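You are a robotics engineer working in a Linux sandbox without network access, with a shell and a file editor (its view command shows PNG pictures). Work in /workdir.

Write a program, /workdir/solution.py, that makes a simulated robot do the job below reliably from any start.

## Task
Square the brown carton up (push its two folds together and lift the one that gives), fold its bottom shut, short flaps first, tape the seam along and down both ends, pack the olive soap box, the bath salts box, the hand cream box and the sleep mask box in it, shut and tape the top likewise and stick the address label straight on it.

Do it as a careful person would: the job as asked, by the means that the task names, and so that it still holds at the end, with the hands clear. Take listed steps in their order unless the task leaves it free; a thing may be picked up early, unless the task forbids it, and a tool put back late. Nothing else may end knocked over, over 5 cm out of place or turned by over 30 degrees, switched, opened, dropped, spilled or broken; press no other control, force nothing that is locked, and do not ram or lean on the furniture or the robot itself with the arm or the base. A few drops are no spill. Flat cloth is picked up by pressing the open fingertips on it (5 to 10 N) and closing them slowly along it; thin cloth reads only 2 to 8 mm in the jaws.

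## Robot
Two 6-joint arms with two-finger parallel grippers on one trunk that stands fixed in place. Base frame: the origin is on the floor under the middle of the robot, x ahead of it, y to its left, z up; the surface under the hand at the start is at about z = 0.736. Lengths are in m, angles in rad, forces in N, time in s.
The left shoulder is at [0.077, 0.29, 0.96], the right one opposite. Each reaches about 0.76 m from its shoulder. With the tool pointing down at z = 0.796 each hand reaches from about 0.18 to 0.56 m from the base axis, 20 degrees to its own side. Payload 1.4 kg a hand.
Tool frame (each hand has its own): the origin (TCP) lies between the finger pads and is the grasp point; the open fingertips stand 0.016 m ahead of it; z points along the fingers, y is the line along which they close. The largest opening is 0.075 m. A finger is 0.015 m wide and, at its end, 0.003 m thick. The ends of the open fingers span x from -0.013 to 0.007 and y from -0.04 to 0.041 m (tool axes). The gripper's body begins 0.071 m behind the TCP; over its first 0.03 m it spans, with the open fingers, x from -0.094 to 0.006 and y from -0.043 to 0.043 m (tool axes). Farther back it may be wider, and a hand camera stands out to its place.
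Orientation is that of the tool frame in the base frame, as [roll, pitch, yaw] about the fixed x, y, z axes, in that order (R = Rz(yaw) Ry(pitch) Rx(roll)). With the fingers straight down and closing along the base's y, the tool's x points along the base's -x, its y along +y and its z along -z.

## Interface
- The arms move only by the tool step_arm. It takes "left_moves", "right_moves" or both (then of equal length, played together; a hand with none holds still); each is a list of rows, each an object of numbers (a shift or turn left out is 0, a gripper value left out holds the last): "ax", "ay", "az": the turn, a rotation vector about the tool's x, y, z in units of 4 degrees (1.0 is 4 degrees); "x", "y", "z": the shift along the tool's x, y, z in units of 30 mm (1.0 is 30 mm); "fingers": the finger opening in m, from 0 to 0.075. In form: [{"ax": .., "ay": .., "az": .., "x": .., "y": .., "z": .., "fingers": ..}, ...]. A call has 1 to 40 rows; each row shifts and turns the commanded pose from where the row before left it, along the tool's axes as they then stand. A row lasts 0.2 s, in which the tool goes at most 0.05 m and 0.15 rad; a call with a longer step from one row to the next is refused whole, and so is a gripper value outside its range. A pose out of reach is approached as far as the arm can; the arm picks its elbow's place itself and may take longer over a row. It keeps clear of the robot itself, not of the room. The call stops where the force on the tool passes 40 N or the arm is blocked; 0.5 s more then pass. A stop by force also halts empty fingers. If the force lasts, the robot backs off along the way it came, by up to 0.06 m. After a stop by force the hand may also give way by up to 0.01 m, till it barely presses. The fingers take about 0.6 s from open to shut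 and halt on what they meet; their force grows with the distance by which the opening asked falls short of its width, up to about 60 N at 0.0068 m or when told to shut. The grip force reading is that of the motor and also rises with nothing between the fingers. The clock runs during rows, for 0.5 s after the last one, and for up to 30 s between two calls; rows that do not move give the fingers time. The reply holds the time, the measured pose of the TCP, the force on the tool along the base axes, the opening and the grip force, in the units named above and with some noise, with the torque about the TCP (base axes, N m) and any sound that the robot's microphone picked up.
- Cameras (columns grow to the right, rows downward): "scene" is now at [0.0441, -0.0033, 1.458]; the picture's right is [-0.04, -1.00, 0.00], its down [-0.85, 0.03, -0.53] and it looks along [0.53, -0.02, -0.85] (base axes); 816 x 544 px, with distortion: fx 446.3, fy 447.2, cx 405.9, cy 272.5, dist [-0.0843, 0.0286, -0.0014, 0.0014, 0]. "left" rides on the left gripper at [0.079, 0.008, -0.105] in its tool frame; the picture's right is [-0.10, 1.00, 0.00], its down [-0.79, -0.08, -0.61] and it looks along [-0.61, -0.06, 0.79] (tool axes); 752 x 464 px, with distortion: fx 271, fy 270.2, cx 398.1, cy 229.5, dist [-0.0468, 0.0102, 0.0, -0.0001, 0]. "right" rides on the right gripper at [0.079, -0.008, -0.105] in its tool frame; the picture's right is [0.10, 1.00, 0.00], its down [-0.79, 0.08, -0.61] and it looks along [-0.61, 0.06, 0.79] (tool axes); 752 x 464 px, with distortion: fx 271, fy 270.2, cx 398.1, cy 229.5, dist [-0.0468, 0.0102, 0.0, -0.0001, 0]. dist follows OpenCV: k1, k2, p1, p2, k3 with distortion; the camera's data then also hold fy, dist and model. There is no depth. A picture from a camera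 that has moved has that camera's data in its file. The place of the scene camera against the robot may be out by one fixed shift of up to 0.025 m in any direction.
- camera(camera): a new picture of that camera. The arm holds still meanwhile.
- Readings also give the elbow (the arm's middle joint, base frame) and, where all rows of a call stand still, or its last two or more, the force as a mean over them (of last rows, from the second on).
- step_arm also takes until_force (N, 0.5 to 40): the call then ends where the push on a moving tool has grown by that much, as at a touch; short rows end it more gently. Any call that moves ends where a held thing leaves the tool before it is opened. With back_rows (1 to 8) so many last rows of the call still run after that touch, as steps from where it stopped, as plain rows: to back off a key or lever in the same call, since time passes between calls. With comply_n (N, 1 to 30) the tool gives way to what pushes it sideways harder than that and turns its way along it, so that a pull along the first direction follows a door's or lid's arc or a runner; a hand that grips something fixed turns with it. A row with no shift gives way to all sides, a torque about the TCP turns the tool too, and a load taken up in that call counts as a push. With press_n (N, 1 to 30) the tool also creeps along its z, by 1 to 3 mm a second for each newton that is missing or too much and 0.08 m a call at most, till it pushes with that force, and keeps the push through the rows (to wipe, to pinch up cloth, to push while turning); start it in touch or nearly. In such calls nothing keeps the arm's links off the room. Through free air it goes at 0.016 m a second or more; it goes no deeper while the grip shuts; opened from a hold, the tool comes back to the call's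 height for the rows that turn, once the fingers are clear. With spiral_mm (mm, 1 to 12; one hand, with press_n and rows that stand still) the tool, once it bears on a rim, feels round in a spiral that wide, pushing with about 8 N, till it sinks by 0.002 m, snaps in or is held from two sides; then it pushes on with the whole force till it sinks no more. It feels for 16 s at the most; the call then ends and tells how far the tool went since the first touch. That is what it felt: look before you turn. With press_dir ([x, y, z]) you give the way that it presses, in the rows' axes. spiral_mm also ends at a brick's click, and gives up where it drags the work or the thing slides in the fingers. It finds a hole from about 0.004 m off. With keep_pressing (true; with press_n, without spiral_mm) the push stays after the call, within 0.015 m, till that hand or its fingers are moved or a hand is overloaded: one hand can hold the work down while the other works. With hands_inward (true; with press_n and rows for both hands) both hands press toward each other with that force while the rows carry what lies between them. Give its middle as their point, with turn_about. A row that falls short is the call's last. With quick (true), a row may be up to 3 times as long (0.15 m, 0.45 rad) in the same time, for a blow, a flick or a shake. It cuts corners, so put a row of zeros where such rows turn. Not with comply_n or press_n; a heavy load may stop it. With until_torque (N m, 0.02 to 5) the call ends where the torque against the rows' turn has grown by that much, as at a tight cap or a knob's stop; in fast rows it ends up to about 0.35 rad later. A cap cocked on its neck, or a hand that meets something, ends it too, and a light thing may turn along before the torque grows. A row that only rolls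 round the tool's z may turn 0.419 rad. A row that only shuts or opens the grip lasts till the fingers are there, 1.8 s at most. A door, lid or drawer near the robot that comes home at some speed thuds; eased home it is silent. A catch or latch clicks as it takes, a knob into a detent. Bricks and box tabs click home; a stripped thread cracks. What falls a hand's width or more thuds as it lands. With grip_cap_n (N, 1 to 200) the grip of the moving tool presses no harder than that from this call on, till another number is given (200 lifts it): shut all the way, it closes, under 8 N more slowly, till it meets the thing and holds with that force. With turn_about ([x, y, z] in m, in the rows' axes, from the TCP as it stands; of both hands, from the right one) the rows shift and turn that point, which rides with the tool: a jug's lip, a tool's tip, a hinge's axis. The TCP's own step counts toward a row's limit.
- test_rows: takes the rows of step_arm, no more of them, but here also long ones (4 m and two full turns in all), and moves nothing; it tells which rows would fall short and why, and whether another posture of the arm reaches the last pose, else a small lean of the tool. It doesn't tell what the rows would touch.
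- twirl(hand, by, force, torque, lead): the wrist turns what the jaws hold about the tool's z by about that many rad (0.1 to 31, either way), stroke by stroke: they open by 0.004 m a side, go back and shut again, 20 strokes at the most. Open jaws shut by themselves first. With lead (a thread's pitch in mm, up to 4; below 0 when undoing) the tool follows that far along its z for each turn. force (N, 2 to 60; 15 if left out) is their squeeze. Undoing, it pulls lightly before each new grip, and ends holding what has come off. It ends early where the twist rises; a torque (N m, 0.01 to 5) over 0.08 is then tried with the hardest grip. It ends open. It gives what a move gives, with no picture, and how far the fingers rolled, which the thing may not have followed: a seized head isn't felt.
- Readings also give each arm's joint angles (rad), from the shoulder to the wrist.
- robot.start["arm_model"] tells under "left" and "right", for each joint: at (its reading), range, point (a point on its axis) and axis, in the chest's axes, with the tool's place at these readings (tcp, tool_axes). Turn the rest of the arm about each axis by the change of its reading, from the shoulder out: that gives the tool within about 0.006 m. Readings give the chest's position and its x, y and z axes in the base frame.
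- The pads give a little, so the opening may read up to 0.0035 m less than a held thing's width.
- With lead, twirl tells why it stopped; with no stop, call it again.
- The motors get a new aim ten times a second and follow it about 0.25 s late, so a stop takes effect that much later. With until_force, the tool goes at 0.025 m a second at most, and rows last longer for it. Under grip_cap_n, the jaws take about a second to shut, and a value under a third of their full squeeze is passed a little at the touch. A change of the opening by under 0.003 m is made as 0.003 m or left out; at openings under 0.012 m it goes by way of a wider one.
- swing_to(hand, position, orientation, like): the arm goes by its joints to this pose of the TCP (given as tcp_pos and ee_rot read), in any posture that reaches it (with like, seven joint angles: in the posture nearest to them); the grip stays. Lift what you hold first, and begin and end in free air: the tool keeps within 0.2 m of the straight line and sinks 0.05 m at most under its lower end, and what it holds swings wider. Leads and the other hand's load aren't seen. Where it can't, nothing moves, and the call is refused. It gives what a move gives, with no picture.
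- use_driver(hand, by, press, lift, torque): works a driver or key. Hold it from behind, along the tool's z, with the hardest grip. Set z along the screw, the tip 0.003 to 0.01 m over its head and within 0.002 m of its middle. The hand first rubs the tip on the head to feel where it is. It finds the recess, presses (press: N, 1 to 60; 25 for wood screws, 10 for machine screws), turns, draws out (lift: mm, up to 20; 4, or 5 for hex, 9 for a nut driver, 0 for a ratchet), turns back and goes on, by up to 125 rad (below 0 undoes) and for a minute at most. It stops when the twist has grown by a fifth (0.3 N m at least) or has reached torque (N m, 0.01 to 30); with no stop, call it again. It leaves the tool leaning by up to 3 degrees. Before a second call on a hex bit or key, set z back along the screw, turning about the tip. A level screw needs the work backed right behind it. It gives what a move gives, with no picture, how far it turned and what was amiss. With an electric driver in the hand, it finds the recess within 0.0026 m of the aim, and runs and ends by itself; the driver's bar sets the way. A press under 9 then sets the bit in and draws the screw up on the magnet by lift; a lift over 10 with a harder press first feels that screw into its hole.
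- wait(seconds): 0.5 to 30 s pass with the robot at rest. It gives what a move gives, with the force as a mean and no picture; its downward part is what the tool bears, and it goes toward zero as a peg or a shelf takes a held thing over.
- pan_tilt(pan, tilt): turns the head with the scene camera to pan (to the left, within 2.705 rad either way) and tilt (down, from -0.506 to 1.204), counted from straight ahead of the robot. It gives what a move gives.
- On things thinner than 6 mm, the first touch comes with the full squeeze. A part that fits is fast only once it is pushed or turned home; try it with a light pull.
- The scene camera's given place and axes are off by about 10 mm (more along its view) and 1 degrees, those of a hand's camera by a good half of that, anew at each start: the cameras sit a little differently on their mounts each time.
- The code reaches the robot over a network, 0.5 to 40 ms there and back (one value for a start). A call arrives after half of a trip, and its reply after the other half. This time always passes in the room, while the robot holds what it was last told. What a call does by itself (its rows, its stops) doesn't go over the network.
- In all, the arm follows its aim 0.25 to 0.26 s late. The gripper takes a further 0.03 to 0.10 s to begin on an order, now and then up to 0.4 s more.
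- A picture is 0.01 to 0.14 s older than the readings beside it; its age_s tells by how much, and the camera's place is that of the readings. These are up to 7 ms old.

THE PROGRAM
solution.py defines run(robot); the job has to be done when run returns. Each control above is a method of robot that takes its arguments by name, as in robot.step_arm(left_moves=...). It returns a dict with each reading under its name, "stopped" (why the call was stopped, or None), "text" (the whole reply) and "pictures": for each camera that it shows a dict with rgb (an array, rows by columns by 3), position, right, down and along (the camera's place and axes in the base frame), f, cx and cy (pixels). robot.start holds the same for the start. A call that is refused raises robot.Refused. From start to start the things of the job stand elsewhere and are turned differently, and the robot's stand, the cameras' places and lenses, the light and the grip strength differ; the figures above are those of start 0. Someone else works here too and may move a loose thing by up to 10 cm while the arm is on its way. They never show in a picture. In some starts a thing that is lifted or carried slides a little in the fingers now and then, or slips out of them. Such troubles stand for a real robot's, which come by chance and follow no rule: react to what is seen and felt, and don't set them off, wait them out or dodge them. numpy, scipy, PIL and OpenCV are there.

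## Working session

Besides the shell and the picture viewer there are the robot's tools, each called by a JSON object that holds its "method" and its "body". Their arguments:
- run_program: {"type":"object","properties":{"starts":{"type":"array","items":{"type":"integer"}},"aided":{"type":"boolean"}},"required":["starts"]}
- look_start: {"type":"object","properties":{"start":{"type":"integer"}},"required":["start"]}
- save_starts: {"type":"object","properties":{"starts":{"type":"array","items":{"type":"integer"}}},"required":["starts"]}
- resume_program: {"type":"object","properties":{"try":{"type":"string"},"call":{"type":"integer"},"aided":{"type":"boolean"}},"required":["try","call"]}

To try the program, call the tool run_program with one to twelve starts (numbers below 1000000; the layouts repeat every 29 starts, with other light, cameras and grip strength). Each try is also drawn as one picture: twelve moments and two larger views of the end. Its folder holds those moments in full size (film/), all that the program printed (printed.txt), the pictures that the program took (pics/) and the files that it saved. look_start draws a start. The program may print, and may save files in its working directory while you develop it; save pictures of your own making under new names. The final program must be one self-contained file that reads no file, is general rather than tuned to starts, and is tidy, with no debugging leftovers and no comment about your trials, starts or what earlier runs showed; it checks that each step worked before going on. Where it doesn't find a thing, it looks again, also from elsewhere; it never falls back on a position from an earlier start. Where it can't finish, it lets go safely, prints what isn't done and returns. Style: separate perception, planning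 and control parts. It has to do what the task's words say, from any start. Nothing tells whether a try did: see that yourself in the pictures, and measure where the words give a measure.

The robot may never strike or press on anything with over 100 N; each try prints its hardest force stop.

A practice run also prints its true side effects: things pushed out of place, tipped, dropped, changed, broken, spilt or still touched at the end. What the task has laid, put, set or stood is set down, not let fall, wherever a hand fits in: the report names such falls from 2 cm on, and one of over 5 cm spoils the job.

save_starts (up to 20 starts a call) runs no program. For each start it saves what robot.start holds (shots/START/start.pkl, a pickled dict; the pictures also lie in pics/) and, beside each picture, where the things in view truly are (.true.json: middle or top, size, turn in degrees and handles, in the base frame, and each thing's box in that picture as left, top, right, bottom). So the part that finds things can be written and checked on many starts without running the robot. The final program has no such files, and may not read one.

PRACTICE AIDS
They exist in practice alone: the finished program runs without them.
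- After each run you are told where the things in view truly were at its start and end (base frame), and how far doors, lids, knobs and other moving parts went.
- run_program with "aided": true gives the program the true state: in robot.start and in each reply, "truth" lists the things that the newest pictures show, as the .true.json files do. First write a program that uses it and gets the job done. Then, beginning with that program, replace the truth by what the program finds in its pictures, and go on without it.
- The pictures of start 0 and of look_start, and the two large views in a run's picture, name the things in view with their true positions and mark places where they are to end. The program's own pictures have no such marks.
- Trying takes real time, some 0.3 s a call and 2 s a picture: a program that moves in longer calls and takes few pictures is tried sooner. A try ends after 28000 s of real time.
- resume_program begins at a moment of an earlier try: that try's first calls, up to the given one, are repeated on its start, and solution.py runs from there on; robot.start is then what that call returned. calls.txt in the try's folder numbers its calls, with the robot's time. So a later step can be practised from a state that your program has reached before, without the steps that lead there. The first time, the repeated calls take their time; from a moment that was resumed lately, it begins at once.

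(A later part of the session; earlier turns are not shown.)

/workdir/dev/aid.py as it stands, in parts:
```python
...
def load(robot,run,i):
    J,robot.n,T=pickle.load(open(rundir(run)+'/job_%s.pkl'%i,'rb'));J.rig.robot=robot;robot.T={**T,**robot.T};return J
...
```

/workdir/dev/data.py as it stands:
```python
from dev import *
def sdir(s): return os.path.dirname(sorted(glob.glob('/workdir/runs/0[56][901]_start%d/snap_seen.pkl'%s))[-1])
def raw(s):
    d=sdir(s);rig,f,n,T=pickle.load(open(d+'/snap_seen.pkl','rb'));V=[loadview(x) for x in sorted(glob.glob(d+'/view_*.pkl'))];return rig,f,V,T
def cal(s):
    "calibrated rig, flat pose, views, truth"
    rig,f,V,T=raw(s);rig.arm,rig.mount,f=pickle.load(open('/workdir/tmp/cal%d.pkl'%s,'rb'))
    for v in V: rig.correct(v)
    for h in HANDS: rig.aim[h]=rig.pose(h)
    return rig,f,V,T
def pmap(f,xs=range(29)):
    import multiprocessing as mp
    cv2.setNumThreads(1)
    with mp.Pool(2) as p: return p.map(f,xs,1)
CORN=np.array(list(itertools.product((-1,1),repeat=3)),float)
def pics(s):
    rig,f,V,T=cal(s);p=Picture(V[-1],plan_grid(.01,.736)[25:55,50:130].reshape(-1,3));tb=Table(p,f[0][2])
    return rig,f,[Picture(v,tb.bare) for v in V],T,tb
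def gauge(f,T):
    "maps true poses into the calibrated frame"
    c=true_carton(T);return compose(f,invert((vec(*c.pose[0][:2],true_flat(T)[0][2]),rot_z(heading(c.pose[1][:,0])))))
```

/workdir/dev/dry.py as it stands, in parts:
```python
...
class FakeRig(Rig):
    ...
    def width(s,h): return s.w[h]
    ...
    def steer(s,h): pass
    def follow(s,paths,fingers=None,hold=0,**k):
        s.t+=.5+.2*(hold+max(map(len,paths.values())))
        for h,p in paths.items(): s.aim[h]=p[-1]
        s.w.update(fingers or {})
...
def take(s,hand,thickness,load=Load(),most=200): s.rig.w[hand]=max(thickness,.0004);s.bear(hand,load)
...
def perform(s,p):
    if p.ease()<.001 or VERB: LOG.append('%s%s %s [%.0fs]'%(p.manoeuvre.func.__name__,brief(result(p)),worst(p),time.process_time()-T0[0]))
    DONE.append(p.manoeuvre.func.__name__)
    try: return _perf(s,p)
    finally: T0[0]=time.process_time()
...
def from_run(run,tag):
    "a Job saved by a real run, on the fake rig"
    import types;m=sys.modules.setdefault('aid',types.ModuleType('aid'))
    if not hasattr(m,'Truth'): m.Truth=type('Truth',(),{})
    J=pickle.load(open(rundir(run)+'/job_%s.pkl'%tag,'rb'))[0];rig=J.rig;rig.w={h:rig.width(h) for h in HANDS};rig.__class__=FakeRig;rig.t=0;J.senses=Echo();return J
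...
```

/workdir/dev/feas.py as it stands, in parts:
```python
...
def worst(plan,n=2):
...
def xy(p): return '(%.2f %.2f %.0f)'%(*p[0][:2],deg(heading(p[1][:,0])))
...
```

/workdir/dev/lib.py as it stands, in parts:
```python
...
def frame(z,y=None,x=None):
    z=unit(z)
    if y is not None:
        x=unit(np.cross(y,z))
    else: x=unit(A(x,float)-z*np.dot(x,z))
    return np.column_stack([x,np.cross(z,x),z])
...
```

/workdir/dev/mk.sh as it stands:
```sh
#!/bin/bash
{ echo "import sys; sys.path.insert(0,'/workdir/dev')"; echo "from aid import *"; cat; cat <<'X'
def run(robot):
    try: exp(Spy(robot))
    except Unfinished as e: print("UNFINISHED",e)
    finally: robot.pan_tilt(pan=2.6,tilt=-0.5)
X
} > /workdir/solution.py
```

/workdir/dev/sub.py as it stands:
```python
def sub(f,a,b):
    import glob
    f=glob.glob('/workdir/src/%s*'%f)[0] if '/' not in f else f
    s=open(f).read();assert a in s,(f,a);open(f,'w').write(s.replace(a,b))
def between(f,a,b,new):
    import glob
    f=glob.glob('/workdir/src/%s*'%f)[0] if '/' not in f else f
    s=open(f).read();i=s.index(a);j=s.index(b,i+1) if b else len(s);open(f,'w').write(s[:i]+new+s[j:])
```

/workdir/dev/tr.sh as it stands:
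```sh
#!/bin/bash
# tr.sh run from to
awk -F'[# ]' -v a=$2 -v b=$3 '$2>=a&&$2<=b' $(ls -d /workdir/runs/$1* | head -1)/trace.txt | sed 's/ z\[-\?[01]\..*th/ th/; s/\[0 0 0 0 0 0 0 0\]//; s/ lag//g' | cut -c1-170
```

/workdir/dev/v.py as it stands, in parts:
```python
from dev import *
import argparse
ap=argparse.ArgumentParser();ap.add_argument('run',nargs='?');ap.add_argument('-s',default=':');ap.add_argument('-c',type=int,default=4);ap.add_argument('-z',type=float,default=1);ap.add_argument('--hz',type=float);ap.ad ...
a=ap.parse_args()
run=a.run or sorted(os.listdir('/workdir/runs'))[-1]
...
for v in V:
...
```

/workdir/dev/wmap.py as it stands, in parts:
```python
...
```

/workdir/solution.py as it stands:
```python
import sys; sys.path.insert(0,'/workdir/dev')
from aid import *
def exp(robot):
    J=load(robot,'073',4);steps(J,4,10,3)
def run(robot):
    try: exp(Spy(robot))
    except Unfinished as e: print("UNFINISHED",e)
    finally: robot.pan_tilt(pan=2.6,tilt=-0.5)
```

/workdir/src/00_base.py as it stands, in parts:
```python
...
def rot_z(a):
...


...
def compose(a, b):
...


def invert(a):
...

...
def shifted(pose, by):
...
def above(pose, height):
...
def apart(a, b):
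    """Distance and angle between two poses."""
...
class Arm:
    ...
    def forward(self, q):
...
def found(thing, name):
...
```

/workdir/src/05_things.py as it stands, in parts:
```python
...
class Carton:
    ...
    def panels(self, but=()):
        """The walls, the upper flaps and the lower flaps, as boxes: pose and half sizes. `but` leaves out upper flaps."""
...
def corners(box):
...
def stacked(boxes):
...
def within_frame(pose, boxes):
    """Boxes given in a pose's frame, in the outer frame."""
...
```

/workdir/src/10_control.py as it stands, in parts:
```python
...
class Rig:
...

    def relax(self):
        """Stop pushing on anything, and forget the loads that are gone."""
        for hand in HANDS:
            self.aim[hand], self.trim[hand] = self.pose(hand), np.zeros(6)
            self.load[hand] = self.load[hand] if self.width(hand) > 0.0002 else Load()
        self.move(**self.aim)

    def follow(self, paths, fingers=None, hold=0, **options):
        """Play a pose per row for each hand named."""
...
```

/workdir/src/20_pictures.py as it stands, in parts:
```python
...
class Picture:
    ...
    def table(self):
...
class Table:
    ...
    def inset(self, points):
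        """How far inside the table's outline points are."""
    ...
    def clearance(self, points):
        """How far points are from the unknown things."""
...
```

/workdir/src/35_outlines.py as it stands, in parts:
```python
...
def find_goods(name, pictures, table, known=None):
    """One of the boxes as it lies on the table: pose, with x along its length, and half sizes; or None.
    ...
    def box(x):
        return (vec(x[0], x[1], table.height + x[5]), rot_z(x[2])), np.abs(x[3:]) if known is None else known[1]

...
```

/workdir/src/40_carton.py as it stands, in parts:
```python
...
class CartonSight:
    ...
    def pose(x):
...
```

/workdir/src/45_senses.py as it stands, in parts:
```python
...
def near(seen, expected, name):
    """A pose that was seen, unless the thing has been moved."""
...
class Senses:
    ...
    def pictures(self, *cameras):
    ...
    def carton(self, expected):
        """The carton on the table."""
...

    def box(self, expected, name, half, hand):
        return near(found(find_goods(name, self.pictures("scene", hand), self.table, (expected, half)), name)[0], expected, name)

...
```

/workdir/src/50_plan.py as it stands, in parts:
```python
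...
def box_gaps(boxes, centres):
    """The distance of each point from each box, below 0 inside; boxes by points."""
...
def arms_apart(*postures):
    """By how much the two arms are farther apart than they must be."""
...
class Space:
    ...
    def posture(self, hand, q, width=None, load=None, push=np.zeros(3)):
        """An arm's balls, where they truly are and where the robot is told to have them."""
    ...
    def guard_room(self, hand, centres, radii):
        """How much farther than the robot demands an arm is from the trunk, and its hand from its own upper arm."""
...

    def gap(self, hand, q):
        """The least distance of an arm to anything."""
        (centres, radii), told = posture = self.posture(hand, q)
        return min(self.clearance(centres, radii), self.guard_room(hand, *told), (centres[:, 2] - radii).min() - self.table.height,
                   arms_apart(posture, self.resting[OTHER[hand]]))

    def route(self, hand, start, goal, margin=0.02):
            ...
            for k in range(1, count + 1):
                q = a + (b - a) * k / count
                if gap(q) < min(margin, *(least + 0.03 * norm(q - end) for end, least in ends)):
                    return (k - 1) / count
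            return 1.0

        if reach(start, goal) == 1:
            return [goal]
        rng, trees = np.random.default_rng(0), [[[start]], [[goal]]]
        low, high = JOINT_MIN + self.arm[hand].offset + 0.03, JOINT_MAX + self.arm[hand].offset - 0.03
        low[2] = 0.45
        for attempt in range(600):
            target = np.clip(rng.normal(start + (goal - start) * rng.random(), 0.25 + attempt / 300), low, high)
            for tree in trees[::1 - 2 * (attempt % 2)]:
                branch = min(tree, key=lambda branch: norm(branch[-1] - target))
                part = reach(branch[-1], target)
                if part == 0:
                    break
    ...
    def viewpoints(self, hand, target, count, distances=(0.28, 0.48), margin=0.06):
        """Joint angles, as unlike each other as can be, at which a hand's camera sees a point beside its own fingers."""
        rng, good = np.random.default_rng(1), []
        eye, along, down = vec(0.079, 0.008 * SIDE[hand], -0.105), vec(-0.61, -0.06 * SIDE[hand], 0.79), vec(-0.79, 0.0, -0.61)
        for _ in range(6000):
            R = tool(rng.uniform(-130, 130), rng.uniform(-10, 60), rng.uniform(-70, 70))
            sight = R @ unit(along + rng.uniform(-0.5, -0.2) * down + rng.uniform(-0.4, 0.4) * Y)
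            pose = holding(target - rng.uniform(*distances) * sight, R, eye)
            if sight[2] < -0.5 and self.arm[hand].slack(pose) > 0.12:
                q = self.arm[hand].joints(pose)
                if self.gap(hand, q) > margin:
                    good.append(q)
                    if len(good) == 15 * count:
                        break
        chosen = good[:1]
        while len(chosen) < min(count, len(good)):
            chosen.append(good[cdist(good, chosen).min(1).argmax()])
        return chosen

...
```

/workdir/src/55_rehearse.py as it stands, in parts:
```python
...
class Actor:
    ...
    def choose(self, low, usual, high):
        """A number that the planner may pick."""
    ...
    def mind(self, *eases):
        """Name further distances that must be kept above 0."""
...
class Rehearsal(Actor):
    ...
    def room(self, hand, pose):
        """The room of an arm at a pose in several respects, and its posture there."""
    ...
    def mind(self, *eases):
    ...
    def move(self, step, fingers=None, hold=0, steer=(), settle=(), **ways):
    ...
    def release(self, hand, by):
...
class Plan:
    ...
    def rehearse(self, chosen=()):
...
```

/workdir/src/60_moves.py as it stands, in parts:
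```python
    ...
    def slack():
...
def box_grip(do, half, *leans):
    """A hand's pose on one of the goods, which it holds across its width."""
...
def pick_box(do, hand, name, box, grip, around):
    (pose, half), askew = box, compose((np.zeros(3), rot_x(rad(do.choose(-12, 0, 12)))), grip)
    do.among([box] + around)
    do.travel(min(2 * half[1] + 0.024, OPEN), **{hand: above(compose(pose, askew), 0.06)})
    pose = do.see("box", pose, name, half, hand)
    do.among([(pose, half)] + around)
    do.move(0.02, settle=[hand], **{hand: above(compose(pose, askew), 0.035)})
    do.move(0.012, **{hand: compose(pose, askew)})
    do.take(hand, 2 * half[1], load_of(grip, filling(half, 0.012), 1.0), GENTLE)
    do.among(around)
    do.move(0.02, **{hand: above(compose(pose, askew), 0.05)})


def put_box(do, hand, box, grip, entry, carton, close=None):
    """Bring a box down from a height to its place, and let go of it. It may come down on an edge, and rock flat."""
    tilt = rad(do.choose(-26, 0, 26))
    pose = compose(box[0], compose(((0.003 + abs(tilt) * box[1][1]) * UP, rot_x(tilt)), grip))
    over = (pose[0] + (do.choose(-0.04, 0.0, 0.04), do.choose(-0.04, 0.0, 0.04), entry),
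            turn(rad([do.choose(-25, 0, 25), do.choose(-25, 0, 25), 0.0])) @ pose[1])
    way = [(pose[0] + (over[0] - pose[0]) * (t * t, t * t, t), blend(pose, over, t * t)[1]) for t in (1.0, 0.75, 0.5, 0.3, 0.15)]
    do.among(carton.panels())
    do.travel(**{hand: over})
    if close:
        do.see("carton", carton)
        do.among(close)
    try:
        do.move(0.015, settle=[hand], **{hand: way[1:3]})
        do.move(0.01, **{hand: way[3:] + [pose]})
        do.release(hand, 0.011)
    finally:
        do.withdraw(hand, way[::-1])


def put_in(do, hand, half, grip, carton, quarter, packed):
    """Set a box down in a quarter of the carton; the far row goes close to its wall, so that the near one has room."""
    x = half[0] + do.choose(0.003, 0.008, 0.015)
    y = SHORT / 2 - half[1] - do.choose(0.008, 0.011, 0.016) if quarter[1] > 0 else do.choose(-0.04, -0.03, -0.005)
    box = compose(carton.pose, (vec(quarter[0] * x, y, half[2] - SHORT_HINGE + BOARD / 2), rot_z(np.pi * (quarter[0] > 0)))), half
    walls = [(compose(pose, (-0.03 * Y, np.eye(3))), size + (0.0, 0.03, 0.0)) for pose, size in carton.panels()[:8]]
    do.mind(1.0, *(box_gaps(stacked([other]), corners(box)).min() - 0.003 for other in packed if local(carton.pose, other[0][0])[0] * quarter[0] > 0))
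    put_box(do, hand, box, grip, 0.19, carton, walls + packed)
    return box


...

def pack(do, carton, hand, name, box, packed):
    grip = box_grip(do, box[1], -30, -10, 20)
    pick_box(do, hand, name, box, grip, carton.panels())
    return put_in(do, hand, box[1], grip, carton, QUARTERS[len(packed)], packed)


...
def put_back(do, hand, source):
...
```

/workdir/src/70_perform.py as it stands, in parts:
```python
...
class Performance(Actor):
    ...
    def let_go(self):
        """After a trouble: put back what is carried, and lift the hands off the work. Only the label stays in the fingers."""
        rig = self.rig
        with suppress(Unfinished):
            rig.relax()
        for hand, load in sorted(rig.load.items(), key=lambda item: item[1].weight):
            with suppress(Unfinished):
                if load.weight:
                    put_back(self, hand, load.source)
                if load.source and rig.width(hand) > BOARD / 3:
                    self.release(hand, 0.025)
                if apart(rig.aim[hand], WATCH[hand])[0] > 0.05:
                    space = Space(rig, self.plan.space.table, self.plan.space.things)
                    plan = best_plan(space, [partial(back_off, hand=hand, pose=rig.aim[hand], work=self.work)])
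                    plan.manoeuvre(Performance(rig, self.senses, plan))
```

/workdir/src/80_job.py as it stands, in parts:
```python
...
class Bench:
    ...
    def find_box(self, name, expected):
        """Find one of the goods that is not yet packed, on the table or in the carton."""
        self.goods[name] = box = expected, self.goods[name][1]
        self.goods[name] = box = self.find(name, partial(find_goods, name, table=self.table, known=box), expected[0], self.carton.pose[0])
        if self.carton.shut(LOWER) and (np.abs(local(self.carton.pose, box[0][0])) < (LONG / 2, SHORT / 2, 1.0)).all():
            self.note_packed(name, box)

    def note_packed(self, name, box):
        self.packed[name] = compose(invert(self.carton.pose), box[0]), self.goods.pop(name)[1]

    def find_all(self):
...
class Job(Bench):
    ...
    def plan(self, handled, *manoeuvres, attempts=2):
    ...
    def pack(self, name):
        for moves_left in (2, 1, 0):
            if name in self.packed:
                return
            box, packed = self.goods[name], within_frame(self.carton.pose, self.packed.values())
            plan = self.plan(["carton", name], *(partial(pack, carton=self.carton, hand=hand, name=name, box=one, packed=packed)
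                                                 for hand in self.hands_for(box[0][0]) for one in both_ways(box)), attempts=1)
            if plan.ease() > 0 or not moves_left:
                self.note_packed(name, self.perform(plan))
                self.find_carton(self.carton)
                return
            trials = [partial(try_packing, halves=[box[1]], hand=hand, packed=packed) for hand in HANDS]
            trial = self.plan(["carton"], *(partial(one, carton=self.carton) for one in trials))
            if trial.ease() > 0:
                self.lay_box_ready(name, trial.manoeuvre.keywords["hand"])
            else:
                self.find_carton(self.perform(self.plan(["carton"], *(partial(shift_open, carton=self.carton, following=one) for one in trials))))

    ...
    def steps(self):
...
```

```bash
cd /workdir && sed -n '200,325p' src/00_base.py | grep -v '^\s*$'; grep -n "^def \|^class " src/00_base.py | head -30 | cut -d: -f2 | tr '\n' ';'
```

```text
class Arm:
    """The links of one arm, with its shoulder shifted from the nominal place."""
    def __init__(self, hand, shift=(0.0, 0.0, 0.0)):
        self.side = SIDE[hand]
        self.shoulder = vec(0.06, 0.3 * self.side, 0.96) + shift
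    def chain(self, q):
        """Tool pose, and a point and the axis of each joint."""
        s = self.side
        R1 = rot_z(-s * q[0])
        p2 = self.shoulder + 0.02 * R1[:, 0]
        p3 = p2 + R1 @ vec(np.sin(q[1]), 0, np.cos(q[1])) * UPPER_ARM
        p4 = p3 + R1 @ rot_y(q[1] + q[2] - np.pi / 2) @ FOREARM
        R4 = R1 @ rot_y(q[1] + q[2] + q[3] - np.pi)
        p5 = p4 - WRIST_LINK * R4[:, 2]
        R5 = R4 @ rot_x(s * (q[4] - np.pi / 2))
        R = R5 @ rot_z(s * q[5]) @ DOWN
        points = np.array([self.shoulder, p2, p3, p4, p5, p5])
        axes = np.array([-s * UP, R1[:, 1], R1[:, 1], R1[:, 1], s * R4[:, 0], s * R5[:, 2]])
        return (p5 + R @ WRIST_TO_TCP, R), points, axes
    def forward(self, q):
        return self.chain(q)[0]
    def inverse(self, pose):
        """Joint angles for a tool pose, and by how far the arm is too short (it is stretched then)."""
        s = self.side
        w = pose[0] - pose[1] @ WRIST_TO_TCP - self.shoulder
        yaw = heading(w)
        R = rot_z(-yaw) @ pose[1]
        pitch = np.arctan2(R[0, 2], R[2, 2])
        r = np.hypot(w[0], w[1]) - 0.02 - WRIST_LINK * np.sin(pitch)
        z = w[2] - WRIST_LINK * np.cos(pitch)
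        fore, d = norm(FOREARM), max(np.hypot(r, z), 1e-6)
        c = (d * d + UPPER_ARM ** 2 - fore ** 2) / (2 * d * UPPER_ARM)
        q2 = np.arctan2(r, z) - np.arccos(min(max(c, -1), 1))
        q3 = np.arctan2(r - UPPER_ARM * np.sin(q2), z - UPPER_ARM * np.cos(q2)) + np.arctan2(FOREARM[2], FOREARM[0]) - q2
        M = rot_y(pitch - np.pi).T @ R @ DOWN
        q = vec(-s * yaw, q2, q3 % (2 * np.pi), wrap(pitch - q2 - q3),
                np.pi / 2 + s * np.arctan2(-M[1, 2], M[2, 2]), s * np.arctan2(-M[0, 1], M[0, 0]))
        return q, d - UPPER_ARM - fore
    def joints(self, pose):
        return self.inverse(pose)[0]
    def jacobian(self, q, at):
        """How a point of the tool moves with each joint, 3 by 6."""
        pose, points, axes = self.chain(q)
        return cross(axes.T, (place(pose, at) - points).T)
    def balls(self, q, width, load=Load()):
        """Centres and radii of balls that cover the load, the fingers, the hand and the arm, in that order."""
        pose, points, axes = self.chain(q)
        p2, p3, p4, p5 = points[1:5]
        hand, wrist = np.vstack([load.balls, hand_balls(width)]), self.side * axes[4]
        forearm = (p3, rot_z(-self.side * q[0]) @ rot_y(q[1] + q[2] - np.pi / 2))
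        centres = [place(pose, hand[:, :3]), p5 + 0.055 * wrist, p5 + 0.025 * wrist, (p4 + p5) / 2 + 0.03 * wrist,
                   place(forearm, FOREARM_BALLS[:, :3]), p3 + np.outer((0.2, 0.4, 0.6, 0.8), p2 - p3)]
        return np.vstack(centres), np.r_[hand[:, 3], 0.037, 0.033, 0.033, FOREARM_BALLS[:, 3], [0.042] * 4]
    def gravity_torques(self, q):
        (_, R), points, axes = self.chain(q)
        p2, p3, p4, p5 = points[1:5]
        centres = np.array([p2, (p2 + p3) / 2, (p3 + p4) / 2, 0.3 * p4 + 0.7 * p5, p5 + 0.03 * R[:, 2], p5 + 0.085 * R[:, 2]])
        weights = 9.81 * vec(0.0, 1.24, 0.85, 0.46, 0.35, 0.51)
        arms = np.cumsum((weights[:, None] * centres)[::-1], 0)[::-1] - np.cumsum(weights[::-1])[::-1, None] * points
        return arms[:, 0] * axes[:, 1] - arms[:, 1] * axes[:, 0]
NOMINAL = {hand: Arm(hand) for hand in HANDS}
class TrueArm(Arm):
    """An arm as it really is: its joints are off from their readings and give under its weight."""
    def __init__(self, hand, shift=(0.0, 0.0, 0.0), offset=(0.0,) * 6):
        super().__init__(hand, shift)
        self.offset = np.array(offset)
    def from_reading(self, q):
        return q + self.offset + FLEX * self.gravity_torques(q)
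    def to_reading(self, q):
        return q - self.offset - FLEX * self.gravity_torques(q)
    def strain(self, q, load, force):
        """How far the commands must lie beyond these joint angles to carry a load and push with a force."""
        torques = self.jacobian(q, load.point).T @ force
        if load.weight:
            torques += load.weight * self.jacobian(q, load.centre)[2]
        return torques * (1 / STIFFNESS + GIVE)
    def margins(self, q, short):
        """How far each joint is from its limits and the arm from being stretched, in rad; below 0 is beyond."""
        return np.append(np.minimum(q - self.offset - JOINT_MIN, JOINT_MAX - q + self.offset), -12.0 * (short + 0.002))
    def slack(self, pose):
        return self.margins(*self.inverse(pose)).min()
def tool(yaw=0.0, pitch=0.0, roll=0.0):
    """Tool rotation from degrees: pitch 0 points down and 90 level, toward the heading yaw."""
    return rot_z(rad(yaw)) @ rot_y(-rad(pitch)) @ DOWN @ rot_z(rad(roll))
def pointing(z, y):
    """The tool rotation with the fingers along z that closes as nearly along y as it can."""
    z = unit(z)
    x = unit(cross(y, z))
    return np.column_stack([x, cross(z, x), z])
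def holding(point, R, at=TIP):
    """The tool pose with rotation R that brings its own point `at` to a point."""
    return np.asarray(point, float) - R @ at, R
class Unfinished(Exception):
    """A step cannot be done; the text says why."""
def found(thing, name):
    if thing is None:
        raise Unfinished("the %s is not to be seen" % name)
    return thing
def vec(*values);def unit(v);def level(v);def cross(a, b);def heading(v);def wrap(angle, period=2 * np.pi);def rot_x(a);def rot_y(a);def rot_z(a);def turn(v);def turn_of(R);def compose(a, b);def invert(a);def place(pose, points);def local(pose, points);def shifted(pose, by);def above(pose, height);def backed(pose, distance);def swung(pose, pivot, rotation);def pushing(pose, force);def push_of(pose);def blend(a, b, t);def apart(a, b);def search(ease, start, spread, enough=0.012, rounds=40, tries=3);def hand_balls(width);class Arm;class TrueArm(Arm);def tool(yaw=0.0, pitch=0.0, roll=0.0);def pointing(z, y);def holding(point, R, at=TIP);
```

```bash
cd /workdir && cat > tmp/e.py <<'E'
import sys; sys.path.insert(0,'/workdir/dev')
from sub import *
between('50','    def gap(self, hand, q):','        rng, trees =','''    def gaps(self, hand, q):
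        """The least distances of an arm to each of the things, and of what it carries to the table's edge."""
        (centres, radii), told = posture = self.posture(hand, q)
        return np.append((box_gaps(self.boxes, centres) - radii).min(1), [
            (self.table.clearance(centres) - radii).min(), (centres[:, 2] - radii).min() - self.table.height, self.guard_room(hand, *told),
            arms_apart(posture, self.resting[OTHER[hand]]), self.table.inset(centres[:1 + len(self.load[hand].balls)]).mean() if self.load[hand].weight else 1])

    def route(self, hand, start, goal, margin=0.02):
        """Joint angles to pass on the way from start to goal: over the things, else along two random trees; or None."""
        arm, gaps = self.arm[hand], partial(self.gaps, hand)
        ends = [(q, np.minimum(margin, gaps(q)) - 0.002) for q in (start, goal)]

        def reach(a, b):
            """How far it is free from a toward b, as a fraction."""
            count = 1 + int(np.abs((b - a) * (1, 1, 1, 0.6, 0.5, 0.4)).max() / 0.035)
            for k in range(1, count + 1):
                q = a + (b - a) * k / count
                if (gaps(q) < np.minimum(*(least + 0.03 * norm(q - end) for end, least in ends)).clip(max=margin)).any():
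                    return (k - 1) / count
            return 1.0

        for lifts in sorted(itertools.product((0.0, 0.06, 0.13, 0.2), repeat=2), key=sum):
            raised = [above(arm.forward(q), lift) for q, lift in zip((start, goal), lifts) if lift]
            way = [start, *map(arm.joints, raised), goal]
            if all(arm.slack(pose) > 0.02 for pose in raised) and all(reach(a, b) == 1 for a, b in zip(way, way[1:])):
                return way[1:]
''')
sub('50','JOINT_MIN + self.arm[hand].offset + 0.03, JOINT_MAX + self.arm[hand].offset - 0.03','JOINT_MIN + arm.offset + 0.03, JOINT_MAX + arm.offset - 0.03')
sub('50','if self.gap(hand, q) > margin:','if self.gaps(hand, q).min() > margin:')
between('10','    def relax(self):','    def follow(','''    def relax(self):
        """Stop pushing on anything, and forget the loads that are gone."""
        for hand in HANDS:
            self.aim[hand], self.trim[hand] = self.pose(hand), np.zeros(6)
        self.move(hold=10, **self.aim)
        self.load = {hand: load if self.width(hand) > 0.0002 else Load() for hand, load in self.load.items()}

''')
between('70','''            with suppress(Unfinished):
                if load.weight:''','''                if apart(rig.aim''','''            with suppress(Unfinished):
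                if load.weight:
                    put_back(self, hand, load.source)
            with suppress(Unfinished):
                if load.weight or load.source and rig.width(hand) > BOARD / 3:
                    self.release(hand, 0.025)
''')
E
python3 tmp/e.py; grep -n "\.gap(" src/*.py dev/*.py | cut -c1-100; grep -n -A14 "def inset" src/20_pictures.py; dev/mk.sh <<'E'
def exp(robot):
    J=load(robot,'076',5);steps(J,5,10,4)
E
```

```text
138:    def inset(self, points):
139-        """How far inside the table's outline points are."""
140-        return -(np.asarray(points)[..., :2] @ self.outline[:, :2].T + self.outline[:, 2]).max(-1)
141-
142-    def carve(self, pictures, known=()):
143-        """Find the room taken by things other than the known boxes.
144-
145-        Wherever a camera sees through to the table or to a low known thing nothing is, and nothing floats above that."""
146-        behind = np.maximum.accumulate(self.inset(self.cells) > 0.03, 0)
147-        for pose, half in known:
148-            behind &= (np.abs(local(pose, self.cells)) - half)[..., :2].max(-1) > 0.015
149-        points = self.cells[behind][:, None] + np.outer(np.arange(self.LEVELS) + 0.8, self.CELL * UP)
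150-        empty = np.zeros(points.shape[:2], bool)
151-        for picture in pictures:
152-            clear, low = np.float32(picture.table() > 0.5), 0 * picture.open
```

{"method": "resume_program", "body": {"try": "076_start14", "call": 348, "aided": true}}

```text
start 14: the program crashed; ended at 736 s after 95 calls; force stops 0; side effects: none; picture: runs/077_start14/film.png
truly, at the start (base frame, m): brown carton middle [0.415, -0.135, 0.743], turned -92.0 degrees; olive soap box middle [0.365, 0.076, 0.757], turned 79.0 degrees; brown carton inside top [0.371, -0.133, 0.824], turned -92.0 degrees; bath salts box middle [0.437, 0.221, 0.763], turned 77.0 degrees; hand cream box middle [0.474, 0.082, 0.757], turned 60.0 degrees; sleep mask box middle [0.337, 0.208, 0.755], turned 159.0 degrees; address label middle [0.608, 0.067, 0.816], turned -90.0 degrees; brown carton left bottom flap middle [0.329, -0.101, 0.749], turned to 0.0 degrees (shut 90.0, open 0.0); brown carton front bottom flap middle [0.324, -0.131, 0.743], turned to 0.0 degrees (shut 90.0, open 0.0); brown carton left wall middle [0.416, -0.104, 0.749], turned to 2.0 degrees (shut 90.0, open 0.0); brown carton back bottom flap middle [0.318, -0.291, 0.752], turned to 0.0 degrees (shut 90.0, open 0.0); brown carton back wall middle [0.409, -0.294, 0.752], turned to 178.0 degrees (shut 90.0, open 0.0); brown carton left top flap middle [0.504, -0.108, 0.749], turned to 0.0 degrees (shut 90.0, open 0.0); twine spool middle [0.407, 0.32, 0.786], turned -87.0 degrees; brown carton front top flap middle [0.507, -0.138, 0.743], turned to 0.0 degrees (shut 90.0, open 0.0); brown carton back top flap middle [0.5, -0.298, 0.752], turned to 0.0 degrees (shut 90.0, open 0.0)
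truly, at the end (base frame, m): brown carton middle [0.505, -0.132, 0.793], turned -88.0 degrees; olive soap box middle [0.465, -0.092, 0.764], turned -87.0 degrees; bath salts box middle [0.467, -0.174, 0.77], turned -89.0 degrees; hand cream box middle [0.397, -0.083, 0.764], turned 92.0 degrees; sleep mask box middle [0.337, 0.208, 0.755], turned 159.0 degrees; address label middle [0.608, 0.067, 0.816], turned -90.0 degrees; red tape gun middle [0.467, -0.576, 0.77], turned 37.0 degrees; brown carton right top flap middle [0.428, -0.247, 0.881], turned to 0.7 degrees (shut 90.0, open 0.0); brown carton right wall middle [0.428, -0.247, 0.793], turned to 89.8 degrees (shut 90.0, open 0.0); brown carton back top flap middle [0.343, -0.139, 0.885], turned to 1.3 degrees (shut 90.0, open 0.0); note pad middle [0.462, -0.748, 0.747], turned -95.0 degrees; brown carton left top flap middle [0.419, -0.025, 0.881], turned to 1.5 degrees (shut 90.0, open 0.0); brown carton right bottom flap middle [0.426, -0.207, 0.747], turned to 89.9 degrees (shut 90.0, open 0.0); brown carton front top flap middle [0.506, -0.132, 0.885], turned to -0.7 degrees (shut 90.0, open 0.0); brown carton back wall middle [0.342, -0.139, 0.793], turned to 90.2 degrees (shut 90.0, open 0.0)
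truly, parts that move: brown carton left bottom flap turns from 90 (shut) to 0 (open) degrees: 0 at the start, 0 to 89.9 on the way, 89.9 at the end; brown carton front bottom flap turns from 90 (shut) to 0 (open) degrees: 0 at the start, 0 to 90.2 on the way, 90.2 at the end; brown carton left wall turns from 90 (shut) to 0 (open) degrees: 2 at the start, 2 to 89.8 on the way, 89.8 at the end; brown carton back bottom flap turns from 90 (shut) to 0 (open) degrees: 0 at the start, 0 to 90.2 on the way, 90.2 at the end; brown carton back wall turns from 90 (shut) to 0 (open) degrees: 178 at the start, 90.2 to 178 on the way, 90.2 at the end; brown carton left top flap turns from 90 (shut) to 0 (open) degrees: 0 at the start, -0.6 to 1.5 on the way, 1.5 at the end; brown carton front top flap turns from 90 (shut) to 0 (open) degrees: 0 at the start, -0.7 to 0 on the way, -0.7 at the end; brown carton back top flap turns from 90 (shut) to 0 (open) degrees: 0 at the start, 0 to 1.3 on the way, 1.3 at the end
py>", line 203, in _run_module_as_main
  File "<frozen runpy>", line 88, in _run_code
  File "solution.py", line 6, in run
    try: exp(Spy(robot))
         ~~~^^^^^^^^^^^^
  File "solution.py", line 4, in exp
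    J=load(robot,'076',5);steps(J,5,10,4)
                          ~~~~~^^^^^^^^^^
  File "/workdir/dev/aid.py", line 86, in steps
    if not J.carry_out(n,f):
           ~~~~~~~~~~~^^^^^
  File "/workdir/src/80_job.py", line 304, in carry_out
    step()
    ~~~~^^
  File "/workdir/src/80_job.py", line 272, in pack
    self.find_carton(self.perform(self.plan(["carton"], *(partial(shift_open, carton=self.carton, following=one) for one in trials))))
                                  ~~~~~~~~~^^^^^^^^^^^^^^^^^^^^^^^^^^^^^^^^^^^^^^^^^^^^^^^^^^^^^^^^^^^^^^^^^^^^^^^^^^^^^^^^^^^^^^^^^
  File "/workdir/src/80_job.py", line 140, in plan
    return best_plan(self.space(*handled), manoeuvres, attempts, self.wanted_room())
  File "/workdir/src/55_rehearse.py", line 184, in best_plan
    plan.improve(attempt)
    ~~~~~~~~~~~~^^^^^^^^^
  File "/workdir/src/55_rehearse.py", line 171, in improve
    fit = least_squares(shortfalls, start, bounds=(1, 2), diff_step=0.003, ftol=0.01, xtol=0.001, max_nfev=rounds)
    return func(*args, **kwargs)
    result = trf(vector_fun.fun, vector_fun.jac, x0, f0, J0, lb, ub, ftol, xtol,
                 gtol, max_nfev, x_scale, loss_function, tr_solver,
                 tr_options.copy(), verbose, callback=callback_wrapped)
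    return trf_bounds(
        fun, jac, x0, f0, J0, lb, ub, ftol, xtol, gtol, max_nfev, x_scale,
        loss_function, tr_solver, tr_options, verbose, callback=callback)
    f_augmented[:m] = f
    ~~~~~~~~~~~^^^^
ValueError: could not broadcast input array from shape (411,) into shape (410,)
```

```bash
cd /workdir && cat > tmp/e.py <<'E'
import sys; sys.path.insert(0,'/workdir/dev')
from sub import *
between('60','def put_in(do','def pack(do','''def put_in(do, hand, half, grip, carton, packed):
    """Set a box down in the next quarter of the carton; it and those packed before are given in the carton's frame.

    The far row goes close to its wall, so that the near one has room."""
    quarter = QUARTERS[len(packed)]
    x = half[0] + do.choose(0.003, 0.008, 0.015)
    y = SHORT / 2 - half[1] - do.choose(0.008, 0.011, 0.016) if quarter[1] > 0 else do.choose(-0.04, -0.03, -0.005)
    box = (vec(quarter[0] * x, y, half[2] - SHORT_HINGE + BOARD / 2), rot_z(np.pi * (quarter[0] > 0))), half
    walls = [(compose(pose, (-0.03 * Y, np.eye(3))), size + (0.0, 0.03, 0.0)) for pose, size in carton.panels()[:8]]
    do.mind(1.0, *(box_gaps(stacked([other]), corners(box)).min() - 0.003 for other in packed))
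    put_box(do, hand, within_frame(carton.pose, [box])[0], grip, 0.19, carton, walls + within_frame(carton.pose, packed))
    return box


def try_packing(do, carton, halves, hand, packed=()):
    """A rehearsal of packing boxes of these half sizes."""
    for half in halves:
        do.take(hand, 2 * half[1])
        packed = [*packed, put_in(do, hand, half, box_grip(do, half, -30, -10, 20), carton, packed)]


''')
sub('60','grip, carton, QUARTERS[len(packed)], packed)','grip, carton, packed)')
sub('80','''            self.note_packed(name, box)

    def note_packed(self, name, box):
        self.packed[name] = compose(invert(self.carton.pose), box[0]), self.goods.pop(name)[1]
''','''            self.packed[name] = within_frame(invert(self.carton.pose), [self.goods.pop(name)])[0]
''')
sub('80','within_frame(self.carton.pose, self.packed.values())','list(self.packed.values())')
sub('80','''                self.note_packed(name, self.perform(plan))
''','''                self.packed[name] = self.perform(plan)
                del self.goods[name]
''')
E
python3 tmp/e.py; grep -v "^  File\|^    " runs/077_start14/printed.txt | head -30; cat > tmp/d1.py <<'E'
import sys; sys.path.insert(0,'/workdir/dev');sys.argv.append('-v')
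from dry import *
J=from_run('077',7);name='sleep mask box'
box, packed = J.goods[name], list(J.packed.values())
print(xy(J.carton.pose),{k:(v[0][0],v[1]) for k,v in J.packed.items()})
for hand in HANDS:
  p=J.plan(["carton"],partial(try_packing,carton=J.carton,halves=[box[1]],hand=hand,packed=packed));print('trial',hand,worst(p,3),{k:round(float(v),3) for k,v in p.chosen.items()})
E
python3 tmp/d1.py; dev/tr.sh 077 380 395; ls runs/077_start14/view* | tail -3;  python3 dev/v.py 077 -k 433-443 -c 3
```

```text
> #348 move_box (0.36 0.04 -17) 
> #369 pack (0.46 -0.18 90) 
#396 find carton d[2 0 -1] r[0 0 0] th90 up[3 1 1 14] lo[88 90 89 90] ERR d[0 0 -3] r[0 1 0] th-0 up[2 0 2 12] lo[0 1 0 0] ag0.89
== step 6 at call 396 t 645 cpu 10
> #396 move_box (0.36 0.04 -17) 
> #417 pack (0.40 -0.08 -89) 
#442 find carton d[0 2 0] r[0 0 1] th90 up[3 1 1 13] lo[88 90 89 90] ERR d[-1 -1 -2] r[0 0 0] th-0 up[2 0 2 11] lo[0 1 0 0] ag0.88
== step 7 at call 442 t 728 cpu 18
Traceback (most recent call last):
ValueError: could not broadcast input array from shape (411,) into shape (410,)
(0.42 -0.14 -88) {'olive soap box': (array([-0.0462,  0.0389, -0.0278]), array([0.0403, 0.0265, 0.0167])), 'bath salts box': (array([ 0.0421,  0.0416, -0.0215]), array([0.0362, 0.0236, 0.023 ])), 'hand cream box': (array([-0.0523, -0.0202, -0.0282]), array([0.0463, 0.0191, 0.0163]))}
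trial left -34 put_box:536 l.J6, -34 put_box:537 l.J6, -34 put_box:539 l.J6 {(-1, 0, 1, 1): 1.0, (-30, -10, 20, 1): -11.843, (0.003, 0.008, 0.015, 1): 0.003, (-0.04, -0.03, -0.005, 1): -0.04, (-26, 0, 26, 1): 21.75, (-0.04, 0.0, 0.04, 1): 0.04, (-0.04, 0.0, 0.04, 2): 0.04, (-25, 0, 25, 1): -24.964, (-25, 0, 25, 2): 2.289}
trial right -3 put_box:536 r.work, -3 put_box:537 r.work, 3 put_box:539 r.J4 {(-1, 0, 1, 1): 0.134, (-30, -10, 20, 1): -13.139, (0.003, 0.008, 0.015, 1): 0.008, (-0.04, -0.03, -0.005, 1): -0.022, (-26, 0, 26, 1): 2.64, (-0.04, 0.0, 0.04, 1): 0.008, (-0.04, 0.0, 0.04, 2): 0.003, (-25, 0, 25, 1): -2.454, (-25, 0, 25, 2): 1.894}
#380 pick_box:517 r[-1 0 -3] P[0 0 1] w48.1 C[421 -135 794] y-89 th90 [0 90 0 0 -1 1 1 2]
#381 pick_box:519 r[2 0 0] P[0 0 0] w48.1 C[421 -135 794] y-89 th90 [0 90 0 0 -1 1 1 2]
#382 put_box:530 r[-3 2 0] P[1 -1 0] w48.1 C[421 -135 794] y-89 th90 [0 90 0 0 -1 1 1 2]
#383 put_box:530 r[2 1 0] P[1 -1 0] w48.1 C[421 -135 794] y-89 th90 [0 90 0 0 -1 1 1 2]
#384 put_box:530 r[-2 -1 -2] P[1 0 0] w48.1 C[421 -135 794] y-89 th90 [0 90 0 0 -1 1 1 2]
#386 carton d[2 1 0] r[0 0 1] th90 up[3 1 2 2] lo[88 90 89 90] ERR d[-1 1 -2] r[0 0 0] th0 up[2 1 2 1] lo[0 1 -1 1] ag0.91
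#387 put_box:535 r[-2 -3 0] P[1 0 -1] w48.1 C[421 -135 794] y-89 th90 [90 90 0 90 -1 1 1 2]
#388 put_box:535 r[0 1 -1] P[1 0 0] w48.1 C[421 -135 794] y-89 th90 [90 90 0 90 -1 1 1 2]
#389 put_box:536 r[-2 -1 -1] P[1 0 0] w48.1 C[421 -135 794] y-89 th90 [90 90 0 90 -1 1 1 2]
#390 put_box:537 r[-1 0 -2] P[0 0 0] w59.2 C[421 -135 794] y-89 th90 [90 90 0 90 -1 1 1 2]
#391 put_box:539 r[0 0 0] P[1 0 0] w58.8 C[421 -135 794] y-89 th90 [90 90 0 90 -1 1 1 2]
#392 rest:34 r[-1 0 0] P[0 0 0] w0.0 C[421 -135 794] y-89 th90 [0 90 0 0 -1 1 1 2]
#393 rest:34 r[0 0 0] P[0 0 0] w0.0 C[421 -135 794] y-89 th90 [0 90 0 0 -1 1 1 2]
runs/077_start14/view_0440.pkl
runs/077_start14/view_0441.pkl
runs/077_start14/view_0442.pkl
```

View /workdir/tmp/m0.png

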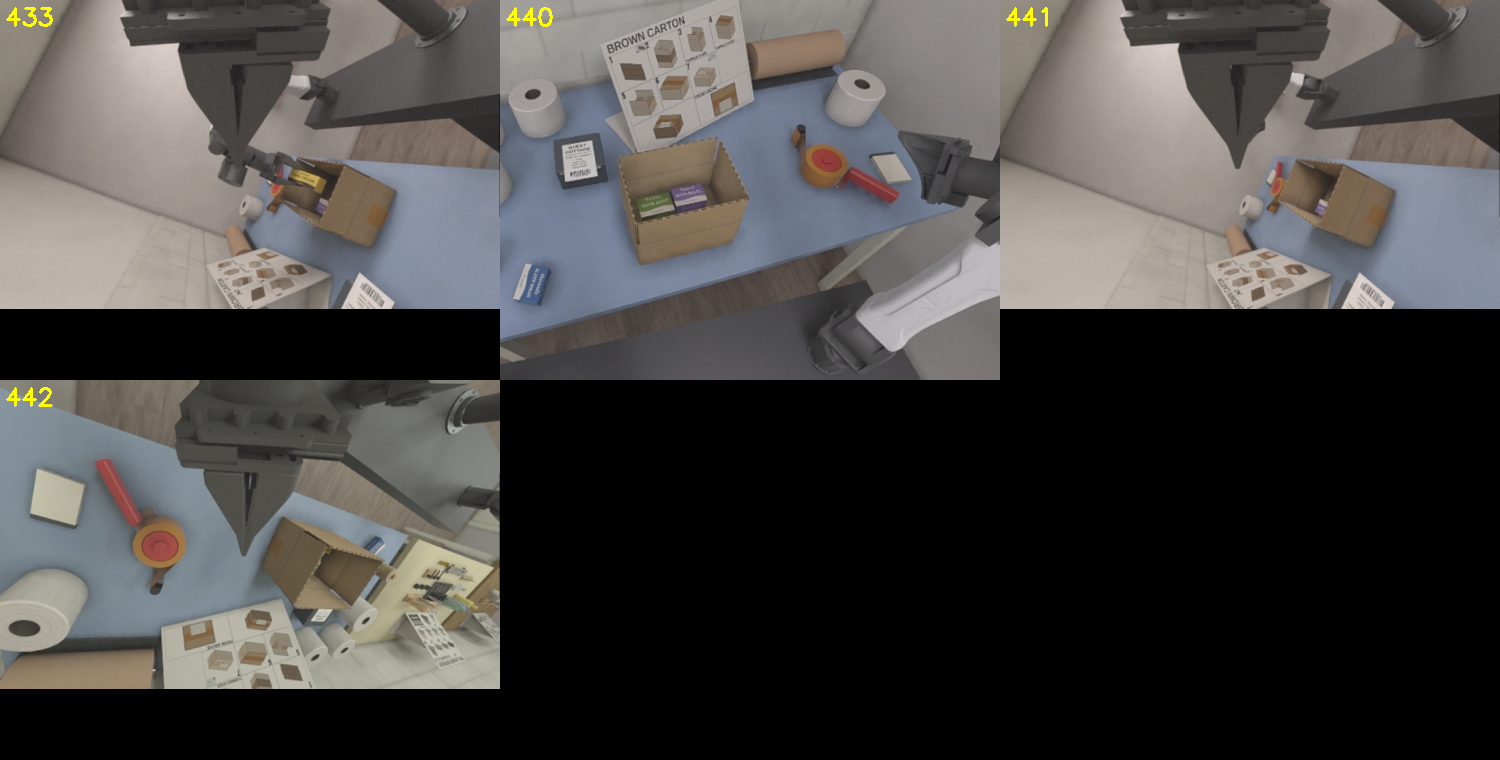

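```bash
cd /workdir && cat > tmp/e.py <<'E'
import sys; sys.path.insert(0,'/workdir/dev')
from sub import *
sub('60','''    The far row goes close to its wall, so that the near one has room."""''','''    The far row goes close to its wall, and gives way up to that when the fingers bring the near row."""''')
sub('60','do.choose(0.008, 0.011, 0.016) if quarter[1] > 0 else do.choose(-0.04, -0.03, -0.005)','do.choose(0.007, 0.009, 0.012) if quarter[1] > 0 else do.choose(-0.04, -0.025, -0.005)')
between('60','    do.mind(1.0, *(box_gaps','    return box','''    do.mind(1.0, *(box_gaps(stacked([other]), corners((box[0], half + 0.002 * Y))).min() for other in packed))
    yielded = [(shifted(pose, 0.008 * Y * (pose[0][1] > 0)), size) for pose, size in packed]
    put_box(do, hand, within_frame(carton.pose, [box])[0], grip, 0.19, carton, walls + within_frame(carton.pose, yielded))
''')
sub('60','do.release(hand, 0.011)','do.release(hand, 0.009)')
sub('60','do.see("box", pose, name, half, hand)','do.see("box", pose, name, half, "scene", hand)')
sub('60','''    return put_in(do, hand, box[1], grip, carton, packed)
''','''    pose, half = put_in(do, hand, box[1], grip, carton, packed)
    return compose(invert(carton.pose), do.see("box", compose(carton.pose, pose), name, half, hand)), half
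''')
sub('45','''    def box(self, expected, name, half, hand):
        return near(found(find_goods(name, self.pictures("scene", hand), self.table, (expected, half)), name)[0], expected, name)''','''    def box(self, expected, name, half, *cameras):
        return near(found(find_goods(name, self.pictures(*cameras), self.table, (expected, half)), name)[0], expected, name)''')
sub('35','''        return (vec(x[0], x[1], table.height + x[5]), rot_z(x[2])), np.abs(x[3:]) if known is None else known[1]''',
'''        height, half = (table.height + x[5], np.abs(x[3:])) if known is None else (known[0][0][2], known[1])
        return (vec(x[0], x[1], height), rot_z(x[2])), half''')
E
python3 tmp/e.py; python3 tmp/d1.py | cut -c1-330; dev/mk.sh <<'E'
def exp(robot):
    J=load(robot,'077',7);steps(J,7,10,3)
E
```

```text
(0.42 -0.14 -88) {'olive soap box': (array([-0.0462,  0.0389, -0.0278]), array([0.0403, 0.0265, 0.0167])), 'bath salts box': (array([ 0.0421,  0.0416, -0.0215]), array([0.0362, 0.0236, 0.023 ])), 'hand cream box': (array([-0.0523, -0.0202, -0.0282]), array([0.0463, 0.0191, 0.0163]))}
trial left -34 put_box:536 l.J6, -34 put_box:537 l.J6, -34 put_box:539 l.J6 {(-1, 0, 1, 1): 1.0, (-30, -10, 20, 1): -11.859, (0.003, 0.008, 0.015, 1): 0.003, (-0.04, -0.025, -0.005, 1): -0.039, (-26, 0, 26, 1): 21.757, (-0.04, 0.0, 0.04, 1): 0.04, (-0.04, 0.0, 0.04, 2): 0.04, (-25, 0, 25, 1): -24.963, (-25, 0, 25, 2): 2.287}
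trial right -2 put_box:536 r.work, -2 put_box:537 r.work, 1 put_box:539 r.work {(-1, 0, 1, 1): 0.507, (-30, -10, 20, 1): -9.869, (0.003, 0.008, 0.015, 1): 0.007, (-0.04, -0.025, -0.005, 1): -0.034, (-26, 0, 26, 1): 11.84, (-0.04, 0.0, 0.04, 1): 0.006, (-0.04, 0.0, 0.04, 2): -0.015, (-25, 0, 25, 1): 9.126, (-25, 0, 25, 2): -0.977
```

```bash
cd /workdir && cat >> dev/feas.py <<'E'
def pairs(plan,n=4):
    "the tightest ball-work pairs"
    R=sol.Rehearsal;r0=R.room;L={}
    def room(s,h,pose):
        o=r0(s,h,pose);c,r=o[1][0];k=len(s.loads[h].balls);g=box_gaps(s.work,c)-r
        for b,i in zip(*np.nonzero(g<.004)):
            i2=i-k
            if i2>=0 and not(i2<20 and FINGER_BALLS[i2%10,2]>-.02): L[int(i2),int(b)]=min(L.get((i2,b),1),g[b,i])
        return o
    R.room=room
    try: plan.rehearse()
    finally: R.room=r0
    return ['ball%d box%d %.0f'%(*k,v*1000) for k,v in sorted(L.items(),key=lambda t:t[1])[:n]]
E
echo "  print(pairs(p,8))" >> tmp/d1.py; python3 tmp/d1.py | tail -1
```

```text
['ball9 box4 -11', 'ball36 box5 -10', 'ball8 box4 -10', 'ball40 box7 -10', 'ball7 box4 -9', 'ball9 box0 -8', 'ball8 box0 -7', 'ball7 box0 -6']
```

```bash
cd /workdir && cat > tmp/e.py <<'E'
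import sys; sys.path.insert(0,'/workdir/dev')
from sub import *
sub('60','(-0.03 * Y, np.eye(3))','(-0.034 * Y, np.eye(3))')
E
python3 tmp/e.py; python3 tmp/d1.py | cut -c1-130
```

```text
(0.42 -0.14 -88) {'olive soap box': (array([-0.0462,  0.0389, -0.0278]), array([0.0403, 0.0265, 0.0167])), 'bath salts box': (arra
trial left -33 put_box:536 l.J6, -33 put_box:537 l.J6, -33 put_box:539 l.J6 {(-1, 0, 1, 1): 1.0, (-30, -10, 20, 1): -13.408, (0.00
['ball20 box7 -17', 'ball40 box6 -16', 'ball19 box7 -13', 'ball21 box7 -8', 'ball22 box7 -7', 'ball9 box7 -4', 'ball16 box10 -1', 
trial right 2 put_box:536 r.work, 2 put_box:537 r.work {(-1, 0, 1, 1): 0.497, (-30, -10, 20, 1): -9.775, (0.003, 0.008, 0.015, 1):
['ball36 box5 -6', 'ball40 box7 -6', 'ball9 box4 -3', 'ball8 box4 -3', 'ball7 box4 -2', 'ball15 box9 -2', 'ball9 box0 -1', 'ball8 
```

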